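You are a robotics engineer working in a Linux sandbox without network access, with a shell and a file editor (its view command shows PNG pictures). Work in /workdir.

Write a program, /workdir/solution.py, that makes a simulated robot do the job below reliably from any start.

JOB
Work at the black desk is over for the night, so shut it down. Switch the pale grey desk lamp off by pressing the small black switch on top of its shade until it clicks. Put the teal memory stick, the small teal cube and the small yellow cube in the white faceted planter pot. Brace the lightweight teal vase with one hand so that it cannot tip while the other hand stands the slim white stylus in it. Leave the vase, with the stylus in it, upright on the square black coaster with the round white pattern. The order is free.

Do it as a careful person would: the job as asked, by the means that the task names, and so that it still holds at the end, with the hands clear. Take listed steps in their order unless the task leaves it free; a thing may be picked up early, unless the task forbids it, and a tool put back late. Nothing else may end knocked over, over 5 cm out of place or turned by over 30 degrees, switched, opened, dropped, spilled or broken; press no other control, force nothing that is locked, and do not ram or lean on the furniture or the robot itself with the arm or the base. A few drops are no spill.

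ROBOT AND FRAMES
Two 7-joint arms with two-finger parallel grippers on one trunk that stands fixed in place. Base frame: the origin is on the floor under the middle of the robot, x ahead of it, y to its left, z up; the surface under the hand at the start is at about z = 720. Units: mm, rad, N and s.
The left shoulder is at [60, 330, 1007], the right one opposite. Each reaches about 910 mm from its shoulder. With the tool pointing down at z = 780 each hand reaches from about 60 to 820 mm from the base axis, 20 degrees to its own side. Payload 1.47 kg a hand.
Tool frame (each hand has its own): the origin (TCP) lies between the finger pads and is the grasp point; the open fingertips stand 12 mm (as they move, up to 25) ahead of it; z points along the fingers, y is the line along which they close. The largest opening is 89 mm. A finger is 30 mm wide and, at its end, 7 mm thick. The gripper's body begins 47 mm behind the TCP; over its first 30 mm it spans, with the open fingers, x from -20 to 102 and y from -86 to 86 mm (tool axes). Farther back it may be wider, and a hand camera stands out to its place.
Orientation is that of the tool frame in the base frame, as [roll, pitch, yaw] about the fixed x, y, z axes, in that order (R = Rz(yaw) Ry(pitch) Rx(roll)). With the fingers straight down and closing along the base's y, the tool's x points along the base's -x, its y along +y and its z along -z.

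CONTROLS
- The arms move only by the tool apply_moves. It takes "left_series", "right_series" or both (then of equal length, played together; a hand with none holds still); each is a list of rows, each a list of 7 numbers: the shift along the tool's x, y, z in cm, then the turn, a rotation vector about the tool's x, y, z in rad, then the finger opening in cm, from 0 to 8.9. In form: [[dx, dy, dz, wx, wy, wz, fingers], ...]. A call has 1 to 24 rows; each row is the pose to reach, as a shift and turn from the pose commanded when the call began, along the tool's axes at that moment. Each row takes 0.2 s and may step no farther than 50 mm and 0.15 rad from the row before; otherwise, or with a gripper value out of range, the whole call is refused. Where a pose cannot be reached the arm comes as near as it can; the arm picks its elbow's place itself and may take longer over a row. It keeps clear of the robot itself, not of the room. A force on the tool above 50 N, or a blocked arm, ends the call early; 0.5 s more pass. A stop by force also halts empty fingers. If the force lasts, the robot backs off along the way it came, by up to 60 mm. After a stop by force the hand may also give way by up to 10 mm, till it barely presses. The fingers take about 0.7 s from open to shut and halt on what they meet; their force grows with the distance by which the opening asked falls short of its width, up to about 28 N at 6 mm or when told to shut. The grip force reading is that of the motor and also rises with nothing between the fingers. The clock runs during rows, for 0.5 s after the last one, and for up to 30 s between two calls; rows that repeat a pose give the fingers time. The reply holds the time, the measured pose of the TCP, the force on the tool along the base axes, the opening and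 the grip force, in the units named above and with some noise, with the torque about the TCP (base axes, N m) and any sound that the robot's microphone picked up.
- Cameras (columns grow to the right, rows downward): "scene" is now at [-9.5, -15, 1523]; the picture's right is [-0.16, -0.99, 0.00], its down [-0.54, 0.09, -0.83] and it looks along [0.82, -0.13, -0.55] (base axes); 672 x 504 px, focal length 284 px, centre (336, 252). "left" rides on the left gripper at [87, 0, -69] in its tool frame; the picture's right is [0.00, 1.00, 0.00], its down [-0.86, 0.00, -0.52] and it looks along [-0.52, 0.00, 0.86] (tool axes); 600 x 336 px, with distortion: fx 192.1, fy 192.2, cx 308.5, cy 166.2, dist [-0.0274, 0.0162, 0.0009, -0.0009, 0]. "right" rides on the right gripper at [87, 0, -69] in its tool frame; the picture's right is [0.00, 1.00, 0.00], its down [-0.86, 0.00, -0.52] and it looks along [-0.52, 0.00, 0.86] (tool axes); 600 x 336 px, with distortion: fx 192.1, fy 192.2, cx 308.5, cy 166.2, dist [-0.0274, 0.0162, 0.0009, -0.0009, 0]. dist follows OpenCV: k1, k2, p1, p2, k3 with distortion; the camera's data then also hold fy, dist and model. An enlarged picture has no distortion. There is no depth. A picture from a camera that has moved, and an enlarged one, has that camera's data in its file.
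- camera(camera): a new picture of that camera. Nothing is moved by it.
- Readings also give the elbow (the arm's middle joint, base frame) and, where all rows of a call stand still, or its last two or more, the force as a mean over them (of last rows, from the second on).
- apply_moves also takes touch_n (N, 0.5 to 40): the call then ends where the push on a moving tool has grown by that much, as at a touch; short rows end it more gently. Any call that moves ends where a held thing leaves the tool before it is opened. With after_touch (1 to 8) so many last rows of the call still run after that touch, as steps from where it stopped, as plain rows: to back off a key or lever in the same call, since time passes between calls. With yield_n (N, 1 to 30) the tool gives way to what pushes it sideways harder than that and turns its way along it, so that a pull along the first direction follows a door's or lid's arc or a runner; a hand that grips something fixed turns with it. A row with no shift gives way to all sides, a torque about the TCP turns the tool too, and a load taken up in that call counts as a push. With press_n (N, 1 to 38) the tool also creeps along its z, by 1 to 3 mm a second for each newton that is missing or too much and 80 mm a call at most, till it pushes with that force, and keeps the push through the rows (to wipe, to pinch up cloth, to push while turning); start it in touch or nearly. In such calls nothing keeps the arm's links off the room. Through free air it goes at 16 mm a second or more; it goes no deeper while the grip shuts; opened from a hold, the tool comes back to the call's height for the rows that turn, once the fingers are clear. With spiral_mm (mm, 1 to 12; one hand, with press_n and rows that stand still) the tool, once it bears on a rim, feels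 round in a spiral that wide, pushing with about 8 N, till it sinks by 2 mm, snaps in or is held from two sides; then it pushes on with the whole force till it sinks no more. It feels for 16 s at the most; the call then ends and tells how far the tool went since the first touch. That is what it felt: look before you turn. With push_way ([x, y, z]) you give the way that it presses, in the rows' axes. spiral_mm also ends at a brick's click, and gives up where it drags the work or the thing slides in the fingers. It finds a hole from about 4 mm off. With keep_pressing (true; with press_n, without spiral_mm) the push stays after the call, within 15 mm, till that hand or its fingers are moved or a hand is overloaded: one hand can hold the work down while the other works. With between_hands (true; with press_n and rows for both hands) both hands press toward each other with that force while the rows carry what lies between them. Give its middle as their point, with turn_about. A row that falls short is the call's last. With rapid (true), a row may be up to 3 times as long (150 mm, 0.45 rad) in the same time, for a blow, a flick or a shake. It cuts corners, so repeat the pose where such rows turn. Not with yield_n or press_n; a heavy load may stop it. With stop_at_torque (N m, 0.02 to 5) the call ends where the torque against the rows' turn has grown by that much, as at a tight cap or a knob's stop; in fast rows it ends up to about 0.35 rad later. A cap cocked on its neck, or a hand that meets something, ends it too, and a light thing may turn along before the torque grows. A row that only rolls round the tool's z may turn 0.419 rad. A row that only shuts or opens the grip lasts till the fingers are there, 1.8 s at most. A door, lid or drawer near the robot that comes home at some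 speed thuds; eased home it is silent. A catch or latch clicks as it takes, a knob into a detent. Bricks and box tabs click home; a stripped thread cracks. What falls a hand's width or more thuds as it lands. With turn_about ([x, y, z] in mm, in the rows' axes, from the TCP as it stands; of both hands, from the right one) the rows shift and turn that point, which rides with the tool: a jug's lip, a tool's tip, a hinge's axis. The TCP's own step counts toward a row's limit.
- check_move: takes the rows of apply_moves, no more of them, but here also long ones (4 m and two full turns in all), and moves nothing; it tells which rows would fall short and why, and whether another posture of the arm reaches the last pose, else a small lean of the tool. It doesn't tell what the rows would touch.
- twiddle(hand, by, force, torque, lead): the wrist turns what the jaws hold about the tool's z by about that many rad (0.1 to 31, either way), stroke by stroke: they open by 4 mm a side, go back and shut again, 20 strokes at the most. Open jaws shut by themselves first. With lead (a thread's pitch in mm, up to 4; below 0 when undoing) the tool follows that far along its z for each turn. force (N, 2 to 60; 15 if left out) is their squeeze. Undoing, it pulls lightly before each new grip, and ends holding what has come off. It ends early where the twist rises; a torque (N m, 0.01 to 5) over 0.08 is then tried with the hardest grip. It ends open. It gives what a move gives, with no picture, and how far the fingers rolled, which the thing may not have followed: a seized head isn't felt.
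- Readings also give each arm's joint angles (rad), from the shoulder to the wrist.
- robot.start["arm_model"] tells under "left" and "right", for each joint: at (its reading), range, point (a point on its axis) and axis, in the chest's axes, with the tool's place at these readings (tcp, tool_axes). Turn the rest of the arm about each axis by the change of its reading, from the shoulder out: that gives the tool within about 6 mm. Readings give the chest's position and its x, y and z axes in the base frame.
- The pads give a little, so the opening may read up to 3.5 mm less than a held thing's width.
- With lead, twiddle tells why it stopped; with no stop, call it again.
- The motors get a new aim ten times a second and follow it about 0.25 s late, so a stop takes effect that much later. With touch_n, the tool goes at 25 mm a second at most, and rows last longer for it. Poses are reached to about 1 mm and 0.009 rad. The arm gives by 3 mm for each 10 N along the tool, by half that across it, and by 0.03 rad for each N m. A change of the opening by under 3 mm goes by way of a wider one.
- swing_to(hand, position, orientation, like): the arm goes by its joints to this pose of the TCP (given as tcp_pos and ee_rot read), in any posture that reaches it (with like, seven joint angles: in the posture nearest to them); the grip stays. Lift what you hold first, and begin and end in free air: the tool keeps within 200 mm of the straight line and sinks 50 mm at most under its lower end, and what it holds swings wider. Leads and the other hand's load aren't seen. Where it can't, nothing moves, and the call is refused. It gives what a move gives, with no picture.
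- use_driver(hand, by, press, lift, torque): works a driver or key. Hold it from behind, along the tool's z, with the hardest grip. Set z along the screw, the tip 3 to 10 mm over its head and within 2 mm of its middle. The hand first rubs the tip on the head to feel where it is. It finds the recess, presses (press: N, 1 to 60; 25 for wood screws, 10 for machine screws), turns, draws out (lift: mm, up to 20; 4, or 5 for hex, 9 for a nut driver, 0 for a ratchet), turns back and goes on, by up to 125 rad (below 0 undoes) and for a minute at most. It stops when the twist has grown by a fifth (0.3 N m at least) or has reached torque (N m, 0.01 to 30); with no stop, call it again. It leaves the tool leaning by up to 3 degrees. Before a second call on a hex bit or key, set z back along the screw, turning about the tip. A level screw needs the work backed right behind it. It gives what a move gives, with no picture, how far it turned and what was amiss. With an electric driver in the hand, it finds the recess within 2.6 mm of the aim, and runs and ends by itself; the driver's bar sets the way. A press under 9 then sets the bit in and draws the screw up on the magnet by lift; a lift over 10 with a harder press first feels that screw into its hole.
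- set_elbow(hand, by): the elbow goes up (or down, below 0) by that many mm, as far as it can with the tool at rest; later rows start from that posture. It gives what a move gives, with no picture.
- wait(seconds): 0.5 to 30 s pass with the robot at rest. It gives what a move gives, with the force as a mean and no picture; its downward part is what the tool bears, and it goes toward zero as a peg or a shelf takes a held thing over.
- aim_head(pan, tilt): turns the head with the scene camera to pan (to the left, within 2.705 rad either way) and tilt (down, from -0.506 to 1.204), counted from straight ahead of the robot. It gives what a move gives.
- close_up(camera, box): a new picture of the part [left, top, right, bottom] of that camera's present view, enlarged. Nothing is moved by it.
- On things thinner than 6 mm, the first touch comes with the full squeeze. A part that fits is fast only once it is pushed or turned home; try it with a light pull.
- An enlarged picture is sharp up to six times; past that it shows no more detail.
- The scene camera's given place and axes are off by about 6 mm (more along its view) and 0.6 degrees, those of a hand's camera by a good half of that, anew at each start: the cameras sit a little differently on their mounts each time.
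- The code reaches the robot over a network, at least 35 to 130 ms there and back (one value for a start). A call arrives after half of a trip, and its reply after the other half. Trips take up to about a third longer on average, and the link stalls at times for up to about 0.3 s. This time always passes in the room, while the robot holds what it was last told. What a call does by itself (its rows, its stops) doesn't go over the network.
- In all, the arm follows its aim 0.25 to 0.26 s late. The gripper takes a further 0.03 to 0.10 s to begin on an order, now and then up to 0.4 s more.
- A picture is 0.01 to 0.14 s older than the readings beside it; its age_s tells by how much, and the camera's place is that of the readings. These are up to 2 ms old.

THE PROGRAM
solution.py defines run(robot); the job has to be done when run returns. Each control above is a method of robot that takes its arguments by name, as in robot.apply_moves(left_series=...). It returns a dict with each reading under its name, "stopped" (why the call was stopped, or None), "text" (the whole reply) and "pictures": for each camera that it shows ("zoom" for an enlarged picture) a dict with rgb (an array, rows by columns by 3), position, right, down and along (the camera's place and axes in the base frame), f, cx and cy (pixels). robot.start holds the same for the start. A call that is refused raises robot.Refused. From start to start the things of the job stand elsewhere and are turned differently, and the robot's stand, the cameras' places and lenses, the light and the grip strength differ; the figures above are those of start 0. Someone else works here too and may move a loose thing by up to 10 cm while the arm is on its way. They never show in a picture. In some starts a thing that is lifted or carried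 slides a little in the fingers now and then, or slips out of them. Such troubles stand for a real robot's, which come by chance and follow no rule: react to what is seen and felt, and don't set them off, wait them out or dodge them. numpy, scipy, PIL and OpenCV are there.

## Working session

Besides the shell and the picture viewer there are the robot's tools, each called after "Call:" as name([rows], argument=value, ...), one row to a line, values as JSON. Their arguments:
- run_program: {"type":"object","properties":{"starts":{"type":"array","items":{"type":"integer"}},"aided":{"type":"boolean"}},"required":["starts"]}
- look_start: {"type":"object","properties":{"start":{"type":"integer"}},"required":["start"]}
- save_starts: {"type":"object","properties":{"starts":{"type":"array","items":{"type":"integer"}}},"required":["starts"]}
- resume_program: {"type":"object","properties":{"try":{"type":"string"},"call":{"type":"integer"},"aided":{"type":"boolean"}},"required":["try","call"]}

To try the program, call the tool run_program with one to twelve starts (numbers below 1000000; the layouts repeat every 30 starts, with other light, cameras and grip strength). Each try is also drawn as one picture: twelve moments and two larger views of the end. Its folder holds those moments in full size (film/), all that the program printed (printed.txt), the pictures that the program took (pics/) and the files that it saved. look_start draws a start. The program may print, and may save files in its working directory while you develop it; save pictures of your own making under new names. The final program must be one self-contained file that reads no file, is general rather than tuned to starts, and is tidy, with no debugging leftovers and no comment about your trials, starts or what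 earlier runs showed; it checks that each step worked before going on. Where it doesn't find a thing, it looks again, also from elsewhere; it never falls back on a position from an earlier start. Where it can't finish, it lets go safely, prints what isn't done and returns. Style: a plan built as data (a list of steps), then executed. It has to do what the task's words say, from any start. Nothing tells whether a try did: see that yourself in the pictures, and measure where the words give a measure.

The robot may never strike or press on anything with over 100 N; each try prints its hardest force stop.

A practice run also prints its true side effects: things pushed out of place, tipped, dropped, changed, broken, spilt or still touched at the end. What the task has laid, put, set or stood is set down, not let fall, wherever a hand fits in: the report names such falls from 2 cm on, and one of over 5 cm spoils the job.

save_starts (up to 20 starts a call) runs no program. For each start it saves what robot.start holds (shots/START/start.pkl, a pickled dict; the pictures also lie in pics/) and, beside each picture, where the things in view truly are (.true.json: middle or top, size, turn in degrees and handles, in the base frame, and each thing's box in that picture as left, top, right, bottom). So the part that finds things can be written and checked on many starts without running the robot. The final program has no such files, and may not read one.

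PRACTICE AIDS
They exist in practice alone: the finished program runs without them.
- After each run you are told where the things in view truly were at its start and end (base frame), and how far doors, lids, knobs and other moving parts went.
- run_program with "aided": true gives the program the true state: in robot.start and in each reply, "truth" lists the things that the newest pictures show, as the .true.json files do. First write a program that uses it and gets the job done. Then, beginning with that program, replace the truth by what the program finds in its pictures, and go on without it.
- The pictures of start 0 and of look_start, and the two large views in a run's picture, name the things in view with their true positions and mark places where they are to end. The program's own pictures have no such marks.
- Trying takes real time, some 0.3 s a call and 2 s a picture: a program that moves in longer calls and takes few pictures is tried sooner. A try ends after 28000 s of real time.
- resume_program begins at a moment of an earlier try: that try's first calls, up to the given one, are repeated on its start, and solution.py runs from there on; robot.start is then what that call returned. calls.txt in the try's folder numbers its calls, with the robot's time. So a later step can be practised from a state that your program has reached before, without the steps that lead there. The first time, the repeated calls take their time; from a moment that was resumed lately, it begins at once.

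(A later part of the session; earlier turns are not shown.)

```bash
cd /workdir && sed -n 1,420p src/60_skills.py
```

```text
# ---------------------------------------------------------------- handling

# How a small thing is pinched: the width between the fingers, how high their tips stay, how far from the
# thing's middle, how the hand is turned to the thing, and the leans to choose from (degrees, best first).
Pinch = namedtuple("Pinch", "width above aside turn leans")
PINCHES = {
    "teal cube": Pinch(CUBE_EDGE, 10.0, 0.0, 0, (0, -12, 12, -24, 24, -36, 36)),
    "yellow cube": Pinch(CUBE_EDGE, 10.0, 0.0, 0, (0, -12, 12, -24, 24, -36, 36)),
    "memory stick": Pinch(18.0, 0.0, 0.0, 0, (0, -10, 10, -20, 20)),
    "stylus": Pinch(2 * STYLUS_RADIUS, 0.0, 61.0, 0, (-12, 0, -20)),
}
# Pinches that only serve to bring a thing out of a tight spot.
MAKESHIFT_PINCHES = {
    "memory stick": Pinch(53.0, 0.0, 0.0, 90, (0, -12, 12, -24, 24, -36, 36)),
    "stylus": Pinch(2 * STYLUS_RADIUS, 0.0, 0.0, 0, (0, -15, 15, -30, 30, -45, 45)),
}
PAD_HALF = 15.0
CARRY_GRIP, BRACE_GRIP, CARRY_HEIGHT = 66.0, 92.0, 18.0
FACINGS = np.radians(np.arange(-180, 180, 20))
VASE_SKIN = np.array([r * heading(a) + z * UP for z, r in VASE_PROFILE for a in FACINGS])
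Team = namedtuple("Team", "cost foot left way")


def way_to_vase(tool):
    """The open fingers come in where the vase is slim, and then sink round its belly."""
    high = shifted(tool, 22 * UP)
    return [backed(high, 70), high, tool]


def best_of_each(options, now=None):
    """The best option for each way, best first; postures far from `now` count as a little worse."""
    if now is not None:
        options = [option._replace(cost=option.cost + 0.25 * effort(option.postures[0], now)) for option in options]
    best = {}
    for option in sorted(options, key=lambda option: option.cost):
        best.setdefault(option.index, option)
    return list(best.values())


class Worker(Watcher):
    """The handling that the job is made of. Anything that goes amiss raises Setback."""

    def approach(self, hand, name, plan, space, opening=None):
        """Goes to the start of the best way to a thing, and looks at the thing again from there.

        plan(thing) gives the ways and their costs, space() where to judge them. Gives the way, fitted to the look."""
        for _ in range(5):
            before = self.things[name]
            ways, costs = plan(before)
            planned = np.array(ways[self.reach(hand, ways, costs, space())])
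            if opening:
                self.grip(hand, opening)
            way = self.spot(hand, name).change_since(before) @ planned
            distance, angle = span(planned[1], way[1])
            if distance < 3 and angle < 0.06 or distance < 18 and angle < 0.25 and self.fits(hand, space(), way):
                return way
        raise Setback(f"the {name} is never where it was last seen")

    def feel_to(self, hand, goal, pace=2.5):
        """Creeps towards the goal and stops at a touch; tells whether it touched."""
        stopped = self.glide(hand, goal, pace=pace, touch_n=3.0)["stopped"]
        self.check_hold(hand)
        return bool(stopped)

    def take(self, hand, name, least, most):
        """Shuts the fingers on a thing whose width has to lie between least and most."""
        if not least < self.grip(hand, 0) < most:
            raise Setback(f"the {hand} fingers missed the {name}")
        frame = np.linalg.inv(self.tool(hand)) @ self.things[name].frame
        frame[1, 3] = 0.0
        self.held[hand] = Hold(name, frame, 0.6 * least)

    def check_hold(self, hand):
        if self.held[hand] and self.width(hand) < self.held[hand].least:
            raise Setback(f"the {self.held[hand].name} slipped out of the {hand} hand")

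    def let_go(self, hand, spare):
        self.grip(hand, self.width(hand) + spare)
        self.held[hand] = self.loads[hand] = None

    def draw_back(self, hand, by=70.0):
        """Takes the open hand back the way its fingers point, or as near to that as there is room for."""
        tool, space = self.tool(hand), self.space(hand, without=self.things)
        goals = [shifted(backed(tool, share * by), up * UP) for share in (1, 0.7, 0.4) for up in (15, 0, 30)]
        ways = np.array([blend(tool, goal, (0, 0.5, 1)) for goal in goals])
        gap, strain, _ = space.rate(np.tile(self.joints(hand), (len(ways), 1)), ways)
        self.glide(hand, goals[np.argmin(tightness(gap, strain) + 0.3 * np.arange(len(ways)))], pace=15)

    def park(self, hand):
        """Takes the hand up and out of the head's view of the work."""
        side, work = (1 if hand == "left" else -1), self.space(hand, TRAVEL_OPENING)
        work.soft += [rod(self.head.position, point, 5) for point in carry(self.desk_frame, WORK_AREA)]
        if work.clearance(self.joints(hand)[None])[0] < 25 or self.tool(hand)[2, 3] < 1000:
            self.reach(hand, [[grasp(np.array([x, side * y, z]), facing, lean)]
                              for x, y, z in ((330, 330, 1230), (330, 330, 1050), (200, 500, 1280), (150, 650, 1280))
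                              for facing in FACINGS[::2] for lean in (-0.6, 0.0, 0.6)], work=work)

    def park_left(self):
        try:
            self.park("left")
        except NoRoom:
            self.park("right")
            self.park("left")

    def take_stock(self):
        """Clears the head's view and finds where everything is now."""
        self.park_left()
        self.park("right")
        self.survey()

    def need(self, *names):
        """Makes sure that the things' places are known: by the head's camera, else by the right hand's."""
        missing = lambda: [name for name in names if name not in self.things and name not in self.stowed]
        if missing():
            self.take_stock()
        for point in carry(self.desk_frame, SEARCH_POINTS):
            if not missing():
                return
            with contextlib.suppress(NoRoom):
                self.reach("right", [[grasp(point, facing, lean, 170)] for facing in FACINGS for lean in (-0.3, 0, 0.4, 0.8)])
                self.scan("right", missing())
        if missing():
            raise Setback("not to be found: " + ", ".join(missing()))

    def recover(self):
        """After a setback: puts down what the hands hold, takes them clear, and looks afresh."""
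        for hand in ("right", "left"):
            hold = self.held[hand]
            if hold and self.width(hand) > hold.least and hand == "right":
                self.put_vase_aside() if hold.name == "vase" else self.put_aside()
            elif self.tool(hand)[2, 3] < DESK_Z + 200:
                self.let_go(hand, 8 if self.tool(hand)[2, 2] < -0.75 else WIDE_OPEN)
                self.draw_back(hand)
            self.held[hand] = self.loads[hand] = None
        self.take_stock()

    # ---- the lamp

    def switch_lamp_off(self):
        switch, axis = self.find_switch(), self.desk_frame[:3, :3] @ SWITCH_AXIS
        ways = []
        for facing in math.atan2(axis[1], axis[0]) + np.radians([-40, -30, -20, -10, 0, 10]):
            along = unit(heading(facing) - axis * (heading(facing) @ axis))
            axes = np.column_stack([-axis, np.cross(axis, along), along]) @ about((0, 1, 0), radians(-4))
            on_it = pose(axes, switch - axes @ (-PAD_HALF, 0, 16))
            ways.append([shifted(on_it, -30 * axis), shifted(on_it, -7 * axis), shifted(on_it, 9 * axis)])
        clear, near, deep = ways[self.reach("right", ways, work=self.space("right", 1.0, without=["lamp cap"]))]
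        self.grip("right", 0)
        before = self.lamp_glow()
        self.move("right", near, pace=10)
        for force in (2.5, 2.0, 2.0):
            reply = self.glide("right", deep, pace=0.8, touch_n=force)
            if "click" in reply["text"] or not reply["stopped"]:
                break
        self.glide("right", shifted(self.tool("right"), -10 * axis), pace=3)
        self.move("right", clear, pace=10)
        if self.lamp_glow() > 0.88 * before:
            raise Setback("the lamp's light has not gone out")
        self.lamp_off = True

    def find_switch(self):
        """Sights the switch with the right hand's camera from two sides."""
        guess, sightings = carry(self.desk_frame, SWITCH_PLACE), []
        ahead = math.atan2(self.desk_frame[1, 0], self.desk_frame[0, 0])
        for facing, distance in ((-15, 120), (35, 85), (10, 100), (-25, 85)):
            ways = [[grasp(guess, ahead + radians(facing + turn), radians(lean), distance)]
                    for turn in (-8, 0, 8) for lean in (75, 85, 95)]
            self.reach("right", ways)
            sightings += self.sight_switch(guess)
            switch = meeting_point(sightings)
            if switch is not None:
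                self.align_desk(switch)
                return switch
        raise Setback("the lamp's switch is not to be seen")

    # ---- small things

    def finger_room(self, name, width, tool):
        """The widest fair opening for pinching a thing at this pose, and the gap that it leaves to its neighbours."""
        near = [solid for other, thing in self.things.items() if other != name for solid in thing.solids()]
        for spare in (18, 13, 9, 6):
            balls = finger_balls(width + spare)
            gap = (gap_to(near, carry(tool, balls[:, :3])) - balls[:, 3]).min()
            if gap > 2:
                break
        return width + spare, gap

    def pinch_ways(self, thing, pinch):
        sides, ways, costs = KINDS[thing.name].sides, [], []
        for side, lean in itertools.product(range(sides), np.radians(pinch.leans)):
            facing = thing.yaw + radians(pinch.turn) + side * 2 * math.pi / sides
            tip = thing.foot + pinch.aside * heading(facing) + UP * (pinch.above + PAD_HALF * abs(math.sin(lean)))
            tool = grasp(tip, facing, lean, tip_reach(pinch.width))
            opening, gap = self.finger_room(thing.name, pinch.width, tool)
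            bump = gap_to(self.in_room(UNEVEN), tip) < 18 and not pinch.above
            ways.append([backed(tool, 75), backed(tool, 30), tool, shifted(tool, 35 * UP)])
            costs.append(5 * abs(lean - radians(pinch.leans[0])) + (pinch.width + 18 - opening) / 8
                         + max(2 - gap, 0) + 1.5 * bump)
        return ways, costs

    def pinch_space(self, pinch, without=()):
        flat = [name for name in self.things if name not in ("planter", "vase")]
        return self.space("right", pinch.width + 14, without=[*flat, *without])

    def pick(self, name, pinch):
        """Pinches a small thing with the right hand and lifts it."""
        self.openings["right"] = min(pinch.width + 18, TRAVEL_OPENING)
        _, above, tool, lifted = self.approach("right", name, lambda thing: self.pinch_ways(thing, pinch),
                                               lambda: self.pinch_space(pinch))
        self.openings["right"], _ = self.finger_room(name, pinch.width, tool)
        self.move("right", above, backed(tool, 16), pace=15)
        if self.feel_to("right", tool if pinch.above else shifted(tool, -2 * UP)):
            if self.tool("right")[2, 3] > tool[2, 3] + 11 - pinch.above / 2:
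                raise Setback(f"the fingers came down on something beside the {name}")
            self.glide("right", shifted(self.tool("right"), 1.2 * UP))
        self.take("right", name, pinch.width - 4.5, pinch.width + min(0.45 * pinch.width, 8))
        solid = KINDS[name].solids[0].moved(self.held["right"].frame)
        reach = solid.rotation[:, 0] * (solid.half[0] - solid.half[1])
        self.loads["right"] = beads(solid.half[1] + 1, solid.middle - reach, solid.middle + reach)
        del self.things[name]
        self.move("right", lifted, pace=12)
        self.check_hold("right")

    def fetch(self, name):
        """Picks a small thing up properly, first bringing it into the open if there is no room for that."""
        try:
            self.pick(name, PINCHES[name])
        except NoRoom:
            if name not in MAKESHIFT_PINCHES:
                raise
            self.pick(name, MAKESHIFT_PINCHES[name])
            self.put_aside()
            self.pick(name, PINCHES[name])

    def free_spots(self, radius, without=()):
        """Even places on the desk, near the robot, with so much room round them."""
        spots = carry(self.desk_frame, [(x, y, DESK_Z) for x in range(55, 270, 35) for y in range(75, 400, 35)])
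        return spots[(gap_to(self.obstacles(without), spots) > radius) & (gap_to(self.in_room(UNEVEN), spots) > 36)]

    def put_aside(self):
        """Lays the small thing that the right hand holds on a free part of the desk."""
        name, frame, _ = self.held["right"]
        if name == "stylus" and self.tool("right")[2, 2] > -0.75:
            self.glide("right", at_level(self.tool("right"), DESK_Z + VASE_HEIGHT + 175), pace=15)
        ends = np.array([(-1, 0, 0), (0, 0, 0), (1, 0, 0)]) * KINDS[name].solids[0].half[0]
        places, costs = [], []
        for spot, yaw in itertools.product(self.free_spots(35), FACINGS[::2]):
            place = Thing(name, spot, yaw)
            room = gap_to(self.obstacles(), carry(place.frame, ends)).min()
            if room > 30 and carry(np.linalg.inv(self.desk_frame) @ place.frame, ends)[:, :2].min() > 30:
                places.append(place)
                costs.append(max(110 - room, 0) / 25)
        if not places:
            raise NoRoom(f"there is no free place for the {name}")
        order = np.argsort(costs)[:120]
        tools = [places[k].frame @ np.linalg.inv(frame) for k in order]
        ways = [[shifted(tool, 45 * UP), shifted(tool, 2 * UP), backed(tool, 60)] for tool in tools]
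        k = self.reach("right", ways, np.array(costs)[order], self.space("right", self.width("right") + 14))
        self.move("right", shifted(tools[k], 25 * UP), pace=15)
        self.feel_to("right", shifted(tools[k], -3 * UP))
        self.things[name] = places[order[k]]
        self.let_go("right", 12)
        self.move("right", backed(self.tool("right"), 60), pace=15)

    def planter_ways(self, planter):
        """The held thing's ways into the planter: from a look at it, over the mouth, down as far as fingers go."""
        hold, ways, costs = self.held["right"], [], []
        middle = carry(hold.frame, KINDS[hold.name].solids[0].middle)
        held_lean = math.asin(hold.frame[0, 2])
        for facing, lean in itertools.product(FACINGS, np.radians([0, -7, 7, -14, 14, -22, 22])):
            axes, depth = tool_axes(facing, lean), 45 - 30 * abs(lean)
            inside = pose(axes, planter.foot + UP * (PLANTER_HEIGHT - 6) - axes @ (middle[0], 0, tip_reach(20)))
            over = backed(inside, 28 + 25 * abs(lean))
            ways.append([shifted(over, 14 * UP - 30 * heading(facing)), over, backed(inside, 6 - depth)])
            costs.append(6 * abs(lean) + 2 * abs(lean - held_lean))
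        return ways, costs

    def stow(self, name):
        """Puts a small thing in the planter."""
        self.need(name, "planter", "vase")
        self.fetch(name)
        space = lambda: self.space("right", self.width("right") + 8, without=["planter"])
        for _ in range(3):
            view, over, deep = self.approach("right", "planter", self.planter_ways, space)
            shift = -self.slide_in_hand() * over[:3, 0]
            self.move("right", shifted(over, shift), pace=15)
            self.feel_to("right", shifted(deep, shift), pace=2.8)
            top = carry(self.tool("right") @ self.held["right"].frame, 2 * KINDS[name].solids[0].middle)
            if top[2] < DESK_Z + PLANTER_HEIGHT + 2:
                break
            self.move("right", over, pace=10)
        else:
            raise Setback(f"the {name} does not go into the planter")
        self.let_go("right", 7)
        self.move("right", shifted(over, shift), backed(over, 8), view, pace=12)
        self.stowed.add(name)
        if not self.seen_in_planter(name):
            raise Setback(f"the {name} is not to be seen in the planter")

    # ---- the vase

    def vase_paths(self, start, goal):
        """The two best paths for the vase's foot, low over the desk and round whatever stands there, with costs."""
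        solids, soft = self.obstacles(without=["vase"]), self.in_room(HANGING_LEAD)
        shares, paths = np.linspace(0, 1, 7)[:, None], []
        across = np.cross(UP, goal - start) / max(apart(goal, start), 1)
        for bow, height in itertools.product((0, -35, 35, -70, 70, -110, 110), (CARRY_HEIGHT, 35, 80)):
            path = start + shares * (goal - start) + bow * across * 4 * shares * (1 - shares) + UP * height
            skin = (path[1:-1, None] + VASE_SKIN).reshape(-1, 3)
            gap = min(gap_to(solids, skin).min() + 8, softened(gap_to(soft, skin).min() - 10))
            inside = carry(np.linalg.inv(self.desk_frame), path[1:-1])[:, :2].min()
            paths.append((tightness(gap) + abs(bow) / 100 + height / 25 + max(35 - inside, 0) / 10, path))
        return sorted(paths, key=lambda path: path[0])[:2]

    def vase_space(self):
        return self.space("right", WIDE_OPEN, without=["vase"])

    def carry_ways(self, vase, goal):
        """Whole ways to take the vase, carry it upright to the goal and leave it there."""
        grips, ends = list(itertools.product(FACINGS, np.radians((54, 66, 80)))), []
        for foot in (vase.foot, goal):
            ways = [way_to_vase(grasp(foot + UP * CARRY_GRIP, facing, lean, 3)) for facing, lean in grips]
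            ends.append(best_of_each(self.vase_space().rank(self.joints("right"), ways)))
        pairs = [(a.cost + b.cost + 0.6 * abs(turn), grips[a.index], turn) for a, b in itertools.product(*ends)
                 for turn in [wrapped(grips[b.index][0] - grips[a.index][0])] if grips[a.index][1] == grips[b.index][1]]
        pairs = sorted(pairs, key=lambda pair: pair[0])[:50]
        ways, costs = [], []
        for (cost, path), (_, (facing, lean), turn) in itertools.product(self.vase_paths(vase.foot, goal), pairs):
            facings = facing + turn * np.r_[0, np.linspace(0, 1, len(path)), 1]
            tools = [grasp(foot + UP * CARRY_GRIP, f, lean, 3) for foot, f in zip([vase.foot, *path, goal], facings)]
            ways.append([*way_to_vase(tools[0]), *tools[1:-1], *way_to_vase(tools[-1])[::-1]])
            costs.append(cost + 0.3 * abs(turn) + 1.0 * (lean < radians(60)))
        if not ways:
            raise NoRoom("the right arm has no room to carry the vase")
        return ways, costs

    def carry_vase(self, goal, onto=None):
        """Carries the vase with the right hand to the goal, which is looked at on the way if it is a thing."""
        _, high, tool, *path, down, _, _ = self.approach(
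            "right", "vase", lambda vase: self.carry_ways(vase, goal), self.vase_space, WIDE_OPEN)
        self.move("right", backed(high, 45), high, pace=14)
        self.move("right", tool, pace=6)
        self.take("right", "vase", 72, 87)
        foot = self.held["right"].frame[:3, 3]
        self.bear_vase(path[:1], pace=8)
        if onto:
            far = max(sum(apart(carry(step, foot), goal) > 105 for step in path), 1)
            self.bear_vase(path[1:far])
            path, seen = path[far - 1:], self.spot("right", onto).foot
            if apart(seen, goal) > 20:
                raise Setback(f"the {onto} is not where it was")
            goal = at_height(seen, goal[2])
        miss = at_height(goal - carry(down, foot), 0)
        self.bear_vase([shifted(step, miss * (k + 1) / len(path)) for k, step in enumerate(path)])
        self.set_vase_down(shifted(down, miss))

    def bear_vase(self, steps, pace=22.0):
        """Moves with the vase in hand, and makes sure on the way that it has not sunk in the fingers."""
        for k in range(0, len(steps), 3):
            self.move("right", *steps[k:k + 3], pace=pace)
            if self.width("right") < 76:
                raise Setback("the vase slides in the fingers")

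    def set_vase_down(self, tool):
        """Lowers the vase at this tool pose till it stands, lets go and draws back."""
        self.feel_to("right", shifted(tool, -6 * UP), pace=2.0)
        foot = (self.tool("right") @ self.held["right"].frame)[:3, 3]
        self.things["vase"] = Thing("vase", at_height(foot, DESK_Z))
        self.let_go("right", WIDE_OPEN)
        clear, high, _ = way_to_vase(self.tool("right"))
        self.glide("right", high, clear, pace=10)

    def put_vase_aside(self):
        """Sets the vase down on the nearest free piece of desk that the hand can go straight to."""
        tool = self.tool("right")
        foot = at_height((tool @ self.held["right"].frame)[:3, 3], DESK_Z)
        spots = foot + np.array([r * heading(a) for r in (0, 15, 30, 50, 75, 100) for a in FACINGS[::2]])
        room = gap_to(self.obstacles(without=["vase"]), spots)
        inside = carry(np.linalg.inv(self.desk_frame), spots)[:, :2].min(1)
        ways = np.array([[tool, shifted(tool, (spot - foot) / 2), shifted(tool, spot - foot)] for spot in spots])
        gap, _, _ = self.vase_space().rate(np.tile(self.joints("right"), (len(ways), 1)), ways)
        k = np.argmin(np.linalg.norm(spots - foot, axis=1) + 5 * np.maximum(45 - np.minimum(room, inside), 0)
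                      + 10 * np.maximum(4 - gap, 0))
        self.glide("right", ways[k, -1], pace=15)
        self.set_vase_down(at_level(ways[k, -1], DESK_Z + CARRY_GRIP))

    def put_vase_on_coaster(self):
        self.need("vase", "coaster")
        self.carry_vase(at_height(self.things["coaster"].foot, DESK_Z + COASTER_HEIGHT), onto="coaster")
        self.spot("right", "vase")
        if not self.vase_on_coaster():
            raise Setback("the vase does not stand on the middle of the coaster")

    def vase_on_coaster(self):
        return {"vase", "coaster"} <= set(self.things) and apart(self.things["vase"].foot, self.things["coaster"].foot) < 18

    # ---- the stylus

    def brace_ways(self, foot):
        tools = [grasp(foot + UP * BRACE_GRIP, facing, lean, 3)
                 for facing in np.radians(np.arange(-120, 20, 20)) for lean in np.radians([78, 88])]
        return [[backed(tool, 75), tool] for tool in tools]

    def standing_ways(self, foot, lean, tip):
        """Ways to lower a stylus, whose tip is at `tip` in the tool frame, from over the vase to its floor."""
        ways = []
        for facing in FACINGS:
            axes = tool_axes(facing, lean)
            down = pose(axes, foot + 3 * UP - axes @ tip)
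            ways.append([shifted(down, UP * (VASE_HEIGHT + 25)), shifted(down, UP * 70), backed(down, 30), down])
        return ways

    def standing_space(self, left_at=None):
        space = self.space("right", 30.0, without=["vase", "stylus"], other_at=left_at)
        space.load = None
        return space

    def teams(self, feet, costs, lean, tip):
```

```bash
cd /workdir && sed -n '421,$p' src/60_skills.py
```

```text
        """Ways for the left hand to brace the vase at one of the places while the right lowers the stylus.

        Gives them best first, one for each way of the right hand; the left camera sees how the stylus hangs."""
        ways = {"left": np.array([self.brace_ways(foot) for foot in feet]),
                "right": np.array([self.standing_ways(foot, lean, tip) for foot in feet])}
        spaces = {"left": self.space("left", WIDE_OPEN, ["vase", "stylus"], [self.arms["right"].home]),
                  "right": self.standing_space([self.arms["left"].home])}
        options = [best_of_each(spaces[hand].rank(self.joints(hand), np.concatenate(ways[hand])), self.joints(hand))
                   for hand in ("left", "right")]
        pairs, teams = [], {}
        for left, right in itertools.product(*options):
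            (place, i), (right_place, j) = divmod(left.index, ways["left"].shape[1]), divmod(right.index, len(FACINGS))
            way = ways["right"][right_place, j]
            if place == right_place and abs(way[0, :3, 1] @ ways["left"][place, i, 0, :3, 2]) > 0.55:
                pairs.append((Team(costs[place] + left.cost + right.cost, feet[place], left, way), right))
        for team, right in sorted(pairs, key=lambda pair: pair[0].cost)[:200]:
            gap = ball_gaps(*self.arms["left"].balls(team.left.postures[[0, 1, 1, 1]], WIDE_OPEN),
                            *self.arms["right"].balls(right.postures, 30.0)).min()
            team = team._replace(cost=team.cost + tightness(gap))
            if gap > LEAST_GAP and (right.index not in teams or team.cost < teams[right.index].cost):
                teams[right.index] = team
        if not teams:
            raise NoRoom("the hands have no room to work together at the vase")
        return sorted(teams.values(), key=lambda team: team.cost)

    def bring_vase_to_hand(self):
        """Moves the vase, unless both hands can work well where it stands and it leaves room to take the stylus."""
        here, pinch = self.things["vase"].foot, PINCHES["stylus"]
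        feet = np.vstack([here, self.free_spots(62, without=["vase"])])
        costs = np.array([3.0 * (apart(foot, here) > 0) + apart(foot, here) / 300 for foot in feet])
        picks = best_of_each(self.pinch_space(pinch, ["vase"]).rank(
            self.joints("right"), *self.pinch_ways(self.things["stylus"], pinch)))
        if picks:
            middles, radii = self.arms["right"].balls(np.array([pick.postures[2] for pick in picks]), TRAVEL_OPENING)
            for k, foot in enumerate(feet):
                gaps = (gap_to(Thing("vase", foot).solids(), middles) - radii).min(1)
                costs[k] += min(np.min([pick.cost - picks[0].cost for pick in picks] + tightness(gaps - 8)), 8)
        lean = radians(pinch.leans[0])
        tip = tool_axes(0, lean).T @ (-STYLUS_HALF - pinch.aside, 0, 0) + (0, 0, tip_reach(pinch.width))
        teams = self.teams(feet, costs, math.pi / 2 + lean, tip)
        for foot in list(dict.fromkeys(tuple(team.foot) for team in teams))[:4]:
            if apart(foot, here) == 0:
                return
            with contextlib.suppress(NoRoom):
                return self.carry_vase(np.array(foot))
        raise NoRoom("the vase cannot be brought to where both hands reach it")

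    def hold_stylus_over_vase(self, lean, tip):
        """Brings the stylus over the vase in a posture that leaves the left hand room; gives the way down."""
        for team in self.teams([self.things["vase"].foot], [0.0], lean, tip)[:4]:
            with contextlib.suppress(NoRoom):
                self.reach("right", [team.way], work=self.standing_space(team.left.postures))
                return team.way
        raise NoRoom("the right arm cannot bring the stylus over the vase")

    def brace_vase(self, way):
        """Takes hold of the vase with the left hand, clear of the right arm on its way down."""
        postures = self.standing_space().rate(self.joints("right")[None], np.array([way]))[2][0]

        def plan(vase):
            ways = self.brace_ways(vase.foot)
            return ways, [20 * max(0.55 - abs(way[0, :3, 1] @ start[:3, 2]), 0) for start, _ in ways]

        _, brace = self.approach("left", "vase", plan, lambda: self.space("left", WIDE_OPEN, ["vase"], postures), WIDE_OPEN)
        self.move("left", backed(brace, 50), brace, pace=14)
        self.take("left", "vase", 50, 82)

    def stand_stylus(self):
        """Stands the stylus in the vase with the right hand while the left braces the vase."""
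        self.need("stylus", "vase")
        self.bring_vase_to_hand()
        self.fetch("stylus")
        frame = self.held["right"].frame
        down = frame[:3, 0] * -np.sign(frame[0, 0])
        tip, lean = carry(frame, STYLUS_RADIUS * UP) + STYLUS_HALF * down, math.acos(down[2])
        way = self.hold_stylus_over_vase(lean, tip)
        self.brace_vase(way)
        if apart(self.things["vase"].foot, carry(way[0], tip)) > 22:
            ways = self.standing_ways(self.things["vase"].foot, lean, tip)
            costs = [20 * max(0.55 - abs(way[0][:3, 1] @ self.tool("left")[:3, 2]), 0) for way in ways]
            self.reach("right", ways, costs, self.standing_space())
        self.lower_stylus(tip, down)
        self.let_go("right", 20)
        self.stowed.add("stylus")
        self.glide("right", backed(self.tool("right"), 45), pace=12)
        self.let_go("left", WIDE_OPEN)
        self.glide("left", backed(self.tool("left"), 75), pace=15)
        if not self.seen_in_vase("left"):
            raise Setback("the stylus is not to be seen in the vase")
        self.park_left()

    def lower_stylus(self, tip, down):
        """Aims the stylus at the vase's mouth by the left camera, and lowers it to the vase's floor."""
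        for _ in range(4):
            self.check_hold("right")
            mouth, tip, down = self.sight_stylus(tip, down)
            tool = self.tool("right")
            over = shifted(tool, mouth + 14 * UP - carry(tool, tip))
            self.move("right", over, pace=8)
            if apart(carry(tool, tip), mouth) > 12:
                continue
            if not self.feel_to("right", shifted(over, -34 * UP), pace=3.0):
                break
            self.move("right", shifted(over, 12 * UP), pace=8)
        else:
            raise Setback("the stylus does not find the vase's mouth")
        floor = shifted(over, -UP * (VASE_HEIGHT + 14))
        if not self.feel_to("right", shifted(floor, 14 * UP), pace=5.0):
            self.feel_to("right", shifted(floor, -2 * UP), pace=1.5)
```

```bash
cd /workdir && cut -c1-260 runs/010_start31/printed.txt | sed -n 1,130p
```

```text
cubes ['teal cube', 'yellow cube']
desk [ 230. -345.    0.]
== switch_lamp_off
  [1] t=1.2 (0+3s) apply r1 [326.9, -330.3, 1229.4] F=[-0.02, -0.12, -0.22] w=40.4 q=[1.1, -0.7, -0.5, 1.7, -0.4, 2.0, -2.6]  
  [2] t=7.2 (1+12s) apply r24 [546.0, -206.5, 1469.9] F=[1.3, -0.9, 0.0] w=40.4 q=[0.6, -0.2, -0.1, 1.3, -0.7, 1.2, 0.2]  
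  [3] t=8.7 (0+4s) apply r4 [583.4, -184.2, 1453.8] F=[-0.1, 1.4, 0.5] w=40.0 q=[0.6, -0.2, -0.1, 1.5, -0.9, 0.8, 0.9]  
  [4] camera right pic 1
  [5] t=11.2 (1+5s) apply r6 [629.7, -231.5, 1445.8] F=[-0.7, 0.0, -0.6] w=40.0 q=[0.9, -0.2, -0.7, 1.5, 0.4, 0.5, -0.5]  
  [6] camera right pic 2
  [7] t=13.8 (1+4s) apply r6 [668.2, -208.1, 1458.7] F=[0.5, 0.2, -0.6] w=40.0 q=[0.7, 0.0, -0.4, 1.7, 0.3, -0.5, -0.1]  
  [8] t=15.0 (0+3s) apply r1 [668.2, -208.3, 1458.6] F=[-0.22, -0.31, -0.49] w=0.1 q=[0.7, 0.0, -0.4, 1.7, 0.3, -0.5, -0.1]  
  [9] camera right pic 3
  [10] t=16.2 (0+2s) apply r3 [678.9, -203.2, 1438.2] F=[0.1, 0.5, 0.0] w=0.1 q=[0.7, 0.1, -0.4, 1.7, 0.2, -0.6, -0.1]  
  [11] t=19.8 (0+8s) apply r20 [680.5, -199.6, 1430.6] F=[-0.8, 0.2, 2.0] w=0.1 q=[0.7, 0.1, -0.4, 1.7, 0.3, -0.6, -0.0] stopped in row 15 (right hand): the force on the tool changed by as much as was asked; the commanded pose now  ['heard: click']
  [12] t=21.2 (0+5s) apply r4 [677.4, -202.9, 1440.6] F=[0.5, -0.3, 0.2] w=0.1 q=[0.7, 0.1, -0.4, 1.7, 0.3, -0.6, -0.1]  
  [13] t=22.5 (0+2s) apply r3 [669.0, -207.8, 1457.9] F=[-0.1, -0.4, 0.2] w=0.1 q=[0.7, 0.0, -0.4, 1.7, 0.3, -0.5, -0.1]  
  [14] camera right pic 4
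== stow teal cube
== park left
== park right
  [15] t=28.0 (1+7s) apply r18 [329.9, -328.0, 1229.7] F=[0.1, -0.1, 0.4] w=0.1 q=[0.9, -0.6, -0.4, 1.7, -0.3, 2.0, 0.1]  
  [16] close_up scene pic 5
== pick teal cube 
  [17] t=32.4 (1+5s) apply r14 [297.6, 37.0, 830.6] F=[-0.2, 1.2, 0.1] w=40.1 q=[1.2, 0.1, -0.2, 2.3, 0.0, 0.7, 0.0]  
  [18] camera right pic 6
  [19] t=33.8 (0+2s) apply r4 [296.9, 38.8, 769.6] F=[-0.1, -0.5, -0.1] w=40.1 q=[1.2, 0.3, -0.2, 2.4, 0.1, 0.5, -0.0]  
  [20] t=36.3 (0+3s) apply r6 [294.8, 40.5, 756.1] F=[-0.1, 0.0, 0.3] w=40.1 q=[1.2, 0.3, -0.2, 2.4, 0.1, 0.5, -0.1]  
  [21] t=37.4 (0+2s) apply r1 [294.7, 40.5, 756.1] F=[0.1, -0.09, 0.15] w=22.0 q=[1.2, 0.3, -0.2, 2.4, 0.1, 0.5, -0.1]  
  [22] t=38.9 (0+2s) apply r3 [297.1, 36.5, 791.0] F=[-0.4, 0.0, 0.2] w=22.0 q=[1.2, 0.2, -0.2, 2.4, 0.1, 0.6, -0.0]  
  [23] t=43.6 (1+7s) apply r14 [469.1, -67.1, 847.1] F=[0.0, 0.6, -1.0] w=22.0 q=[1.0, 0.2, -0.5, 2.1, 0.1, 0.8, 1.2]  
  [24] camera right pic 7
     in hand [ 0.5 -0.7 25.1] thought [-0.5 -0.1 25.1] 0
  [25] t=44.8 (0+2s) apply r3 [494.2, -87.6, 830.9] F=[0.0, 0.3, -0.4] w=22.0 q=[1.0, 0.3, -0.5, 2.1, 0.2, 0.8, 1.1]  
  [26] t=50.1 (0+12s) apply r24 [493.8, -86.7, 765.4] F=[-0.8, 0.5, 0.6] w=22.0 q=[0.9, 0.5, -0.4, 2.1, 0.3, 0.6, 1.0]  
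  [27] t=51.1 (0+3s) apply r1 [493.9, -86.7, 765.3] F=[-0.1, -0.05, 0.05] w=28.8 q=[0.9, 0.5, -0.4, 2.1, 0.3, 0.6, 1.0]  
  [28] t=53.4 (0+3s) apply r9 [470.1, -67.2, 846.7] F=[-0.3, 0.3, -0.5] w=28.8 q=[1.0, 0.2, -0.4, 2.1, 0.1, 0.8, 1.2]  
  [29] camera right pic 8
     {'name': 'test cube', 'centre': [495.0, -86.0, 735.0], 'size': [22.0, 22.0, 22.0], 'yaw': -40.0, 'tilt': 0, 'foot_top_z': [724.0, 746.0]} [494.0, -87.0, 752.0]
== stow yellow cube
== pick yellow cube 
  [30] t=57.8 (1+7s) apply r13 [283.2, -164.0, 829.9] F=[-0.7, 0.2, -0.3] w=39.9 q=[1.1, -0.3, -0.4, 2.7, -0.2, 0.9, -0.1]  
  [31] camera right pic 9
  [32] t=59.3 (0+2s) apply r4 [278.8, -175.3, 775.4] F=[-0.2, -0.1, -0.2] w=39.9 q=[1.1, -0.1, -0.4, 2.8, -0.2, 0.7, -0.2]  
  [33] t=61.4 (0+3s) apply r8 [277.9, -175.7, 757.2] F=[-0.7, 0.7, -0.4] w=39.9 q=[1.1, -0.0, -0.4, 2.8, -0.2, 0.6, -0.2]  
  [34] t=62.4 (0+3s) apply r1 [277.9, -175.7, 757.4] F=[-0.05, 0.06, 0.67] w=21.8 q=[1.1, -0.0, -0.4, 2.8, -0.2, 0.6, -0.2]  
  [35] t=63.5 (0+4s) apply r3 [275.6, -176.4, 793.2] F=[0.2, 0.5, 0.9] w=21.8 q=[1.0, -0.2, -0.4, 2.8, -0.2, 0.7, -0.1]  
  [36] t=66.6 (1+8s) apply r6 [468.4, -97.5, 844.9] F=[-0.4, 0.6, 0.1] w=21.8 q=[1.0, 0.2, -0.5, 2.2, 0.1, 0.8, 0.1]  
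  [37] camera right pic 10
     in hand [-1.3 -0.1 28.9] thought [-1.5  0.1 27.3] 11
  [38] t=67.8 (0+4s) apply r3 [493.7, -85.9, 831.5] F=[-0.2, -0.2, -0.1] w=21.8 q=[1.0, 0.3, -0.5, 2.1, 0.2, 0.8, 0.0]  
  [39] t=71.8 (0+12s) apply r24 [496.0, -88.0, 790.1] F=[-0.5, -0.4, 0.6] w=21.8 q=[0.9, 0.4, -0.4, 2.1, 0.3, 0.7, -0.0] stopped in row 17 (right hand): the force on the tool changed by as much as was asked; the commanded pose now  
  [40] t=72.7 (0+6s) apply r1 [494.8, -87.9, 789.9] F=[0.18, -0.3, 0.53] w=28.7 q=[0.9, 0.4, -0.4, 2.1, 0.3, 0.7, -0.0]  
  [41] t=74.7 (0+3s) apply r7 [466.4, -95.0, 846.4] F=[-0.3, -0.1, -0.6] w=28.7 q=[1.0, 0.2, -0.5, 2.2, 0.1, 0.8, 0.1]  
  [42] camera right pic 11
     {'name': 'test cube', 'centre': [495.0, -88.0, 757.0], 'size': [22.0, 22.0, 22.0], 'yaw': 110.0, 'tilt': 0, 'foot_top_z': [746.0, 768.0]} [494.0, -87.0, 752.0]
== stow memory stick
== pick memory stick 
  [43] t=80.7 (1+11s) apply r24 [395.5, 2.9, 822.1] F=[0.4, 0.4, -0.4] w=36.2 q=[1.1, 0.2, -0.2, 2.3, -0.1, 0.5, -2.4]  
  [44] camera right pic 12
  [45] t=82.3 (0+2s) apply r4 [402.5, 5.6, 761.3] F=[0.5, -0.2, 0.0] w=36.2 q=[1.0, 0.3, -0.2, 2.3, -0.1, 0.3, -2.4]  
  [46] t=84.2 (0+5s) apply r7 [405.4, 7.6, 746.8] F=[-1.3, -1.8, 5.9] w=36.2 q=[1.0, 0.4, -0.2, 2.3, -0.1, 0.3, -2.4]  
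  [47] t=85.6 (0+11s) apply r1 [405.2, 7.5, 747.3] F=[-1.1, -6.25, 5.5] w=18.4 q=[1.0, 0.4, -0.2, 2.3, -0.1, 0.3, -2.4]  
      MOVED memory stick [410.0, 7.0, 724.0] -> [413.0, 9.0, 726.0]
  [48] t=86.8 (0+7s) apply r3 [404.9, 4.9, 780.8] F=[0.7, -0.2, 0.2] w=18.4 q=[1.0, 0.3, -0.2, 2.3, -0.1, 0.4, -2.4]  
  [49] t=90.1 (1+17s) apply r8 [519.0, -97.7, 848.1] F=[0.0, 0.2, 0.0] w=0.0 q=[0.9, 0.3, -0.4, 2.0, 0.2, 0.8, -2.4] stopped in row 8 (right hand): the held thing left the tool; the commanded pose is now the measured one 
Setback: the right hand did not arrive: stopped in row 8 (right hand): the held thing left the tool; the commanded pose is now the measured one.
== recover
  [50] t=91.0 (0+4s) apply r1 [518.9, -97.7, 848.1] F=[-0.17, 0.14, 0.02] w=8.0 q=[0.9, 0.3, -0.4, 2.0, 0.2, 0.8, -2.4]  
  [51] t=92.8 (0+10s) apply r6 [520.5, -97.3, 933.7] F=[-0.3, -0.2, 0.7] w=8.0 q=[0.8, 0.2, -0.4, 1.9, 0.1, 1.1, -2.4]  
      MOVED memory stick [393.0, -51.0, 728.0] -> [410.0, -59.0, 727.0]
      MOVED stylus [297.0, -45.0, 724.0] -> [301.0, -45.0, 724.0]
== park left
== park right
  [52] t=96.0 (1+20s) apply r9 [329.9, -332.2, 1050.2] F=[-1.3, -0.1, 0.9] w=8.0 q=[0.6, -0.4, -0.7, 2.1, 0.1, 1.8, -2.5]  
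      MOVED memory stick [410.0, -59.0, 727.0] -> [374.0, -97.0, 729.0]
  [53] close_up scene pic 13
== stow memory stick
== pick memory stick 
  [54] t=100.5 (1+8s) apply r15 [370.9, -93.2, 819.0] F=[-0.5, -0.3, -0.5] w=36.4 q=[0.6, 0.0, 0.1, 2.5, -0.0, 0.6, -0.0]  
  [55] camera right pic 14
  [56] t=101.9 (0+3s) apply r4 [374.7, -99.0, 761.6] F=[-0.3, -0.2, 0.2] w=36.4 q=[0.6, 0.2, 0.1, 2.5, -0.0, 0.4, -0.0]  
  [57] t=104.5 (0+5s) apply r8 [374.8, -96.1, 744.7] F=[-0.5, 0.5, -0.4] w=36.4 q=[0.6, 0.2, 0.1, 2.5, -0.0, 0.4, -0.0] stopped in row 8 (right hand): the force on the tool changed by as much as was asked; the commanded pose now l 
  [58] t=105.3 (0+2s) apply r1 [373.2, -96.1, 745.6] F=[-0.2, 0.6, -0.2] w=36.4 q=[0.6, 0.2, 0.1, 2.5, -0.0, 0.4, -0.0]  
  [59] t=106.4 (0+3s) apply r1 [373.2, -96.1, 745.5] F=[0.14, 0.0, -0.07] w=8.2 q=[0.6, 0.2, 0.1, 2.5, -0.0, 0.4, -0.0]  
Setback: the right fingers missed the memory stick.
== recover
  [60] t=107.4 (0+5s) apply r1 [373.2, -96.1, 745.5] F=[0.08, 0.07, -0.04] w=16.3 q=[0.6, 0.2, 0.1, 2.5, -0.0, 0.4, -0.0]  
  [61] t=109.2 (0+3s) apply r6 [372.4, -98.3, 831.1] F=[0.0, 0.0, -0.1] w=16.3 q=[0.6, -0.0, 0.1, 2.5, 0.0, 0.7, -0.0]  
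== park left
== park right
  [62] t=112.3 (1+5s) apply r9 [330.6, -330.5, 1048.5] F=[0.5, -0.6, 0.0] w=16.3 q=[0.3, -0.2, -0.2, 2.0, -0.1, 1.9, -0.2]  
  [63] close_up scene pic 15
== stow memory stick
== pick memory stick 
  [64] t=116.1 (1+7s) apply r11 [374.7, -96.6, 821.9] F=[-0.1, 0.6, -0.1] w=35.9 q=[0.5, 0.0, 0.1, 2.5, -0.0, 0.6, -0.0]  
  [65] camera right pic 16
  [66] t=117.8 (0+3s) apply r5 [372.0, -96.5, 759.8] F=[0.5, 0.4, 0.7] w=35.9 q=[0.5, 0.2, 0.1, 2.5, -0.0, 0.4, -0.0]  
  [67] t=120.0 (0+6s) apply r7 [371.9, -95.4, 744.7] F=[-0.3, 0.8, 0.0] w=35.9 q=[0.6, 0.2, 0.1, 2.5, -0.0, 0.4, 0.0] stopped in row 7 (right hand): the force on the tool changed by as much as was asked; the commanded pose now l 
  [68] t=120.7 (0+4s) apply r1 [371.8, -95.5, 745.5] F=[0.4, -0.5, -1.2] w=35.9 q=[0.6, 0.2, 0.1, 2.5, -0.0, 0.4, 0.0]  
  [69] t=121.9 (0+3s) apply r1 [371.8, -95.4, 745.5] F=[0.09, 0.07, -0.06] w=8.0 q=[0.6, 0.2, 0.1, 2.5, -0.1, 0.4, 0.0]  
Setback: the right fingers missed the memory stick.
== recover
  [70] t=122.8 (0+2s) apply r1 [371.8, -95.4, 745.4] F=[-0.12, 0.12, 0.0] w=16.0 q=[0.6, 0.2, 0.1, 2.5, -0.1, 0.4, 0.0]  
  [71] t=124.6 (0+3s) apply r6 [371.5, -95.5, 830.5] F=[-0.1, 0.8, 0.2] w=16.0 q=[0.5, -0.0, 0.1, 2.5, -0.0, 0.7, -0.0]  
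== park left
== park right
  [72] t=127.9 (1+6s) apply r9 [330.7, -327.2, 1049.6] F=[0.5, -0.2, 0.0] w=16.0 q=[0.3, -0.2, -0.1, 2.0, -0.1, 1.9, -0.2]  
  [73] close_up scene pic 17
== stand_stylus
== carry_vase [355.  45. 720.]
  [74] t=143.9 (12+23s) apply r23 [368.3, -153.7, 840.9] F=[-0.4, 0.1, -0.1] w=16.0 q=[0.8, 0.4, 0.3, 2.3, -1.0, 1.5, 2.8]  
  [75] t=145.5 (0+2s) apply r1 [368.5, -154.0, 841.0] F=[0.04, -0.24, -0.22] w=88.8 q=[0.8, 0.4, 0.3, 2.3, -1.0, 1.5, 2.8]  
  [76] camera right pic 18
  [77] t=147.3 (0+3s) apply r6 [404.8, -207.2, 806.6] F=[0.6, -0.4, -1.0] w=88.8 q=[0.7, 0.4, 0.2, 2.4, -1.1, 1.4, 2.8]  
  [78] t=148.7 (0+2s) apply r4 [403.9, -206.6, 785.6] F=[-0.8, 0.1, -0.4] w=88.8 q=[0.7, 0.5, 0.2, 2.3, -1.1, 1.4, 2.8]  
  [79] t=150.1 (0+4s) apply r1 [403.8, -206.6, 785.8] F=[0.05, 0.32, -0.06] w=83.1 q=[0.7, 0.5, 0.2, 2.3, -1.1, 1.4, 2.8]  
  [80] t=151.7 (0+3s) apply r5 [403.9, -207.4, 820.7] F=[-0.9, 0.2, -0.1] w=83.1 q=[0.7, 0.3, 0.2, 2.4, -1.1, 1.4, 2.8]  
  [81] t=153.0 (0+5s) apply r4 [387.1, -122.1, 824.4] F=[-0.5, 0.1, -0.4] w=83.1 q=[0.8, 0.5, 0.3, 2.2, -1.0, 1.5, 2.8]  
  [82] t=154.8 (0+5s) apply r6 [360.1, 5.8, 821.3] F=[0.6, 0.5, -0.1] w=83.1 q=[1.0, 0.8, 0.3, 1.7, -0.9, 1.8, 2.7]  
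  [83] t=155.7 (0+3s) apply r2 [355.3, 48.3, 821.0] F=[0.8, 0.2, -0.6] w=83.1 q=[1.1, 0.9, 0.3, 1.5, -0.9, 1.9, 2.7]  
  [84] t=160.4 (0+13s) apply r20 [352.7, 46.3, 786.0] F=[-0.3, 0.1, 0.1] w=83.1 q=[1.1, 0.9, 0.3, 1.5, -0.9, 1.8, 2.7] stopped in row 20 (right hand): the force on the tool changed by as much as was asked; the commanded pose now  
  [85] t=161.3 (0+4s) apply r1 [352.7, 46.3, 786.0] F=[0.03, 0.31, 0.37] w=89.0 q=[1.1, 0.9, 0.3, 1.5, -0.9, 1.8, 2.7]  
  [86] t=163.9 (0+5s) apply r10 [321.4, 101.4, 837.6] F=[-0.2, -0.5, -0.5] w=89.0 q=[1.2, 1.0, 0.3, 1.2, -0.9, 2.0, 2.6]  
== pick stylus 
  [87] t=170.1 (1+11s) apply r24 [294.2, -30.3, 920.5] F=[-0.6, 0.8, 0.7] w=26.9 q=[0.7, -0.2, 0.5, 2.5, -0.7, 1.0, -0.6]  
  [88] t=172.6 (0+7s) apply r10 [221.7, -61.2, 821.6] F=[0.1, -0.1, 0.2] w=26.9 q=[1.0, -0.3, 0.1, 2.9, -0.3, 0.5, -2.0]  
  [89] camera right pic 19
  [90] t=174.1 (0+3s) apply r4 [230.1, -59.1, 763.6] F=[-0.3, -0.7, 0.0] w=26.9 q=[0.8, -0.0, 0.1, 2.9, -0.7, 0.2, -1.8]  
  [91] t=176.5 (0+7s) apply r8 [236.8, -57.1, 747.5] F=[-0.7, 0.3, 0.6] w=26.9 q=[0.8, 0.1, 0.1, 2.8, -0.9, 0.2, -1.6] stopped in row 8 (right hand): the force on the tool changed by as much as was asked; the commanded pose now l 
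  [92] t=177.3 (0+2s) apply r1 [236.9, -57.1, 747.7] F=[1.3, -1.5, 0.1] w=26.9 q=[0.8, 0.0, 0.1, 2.8, -0.9, 0.2, -1.6]  
```

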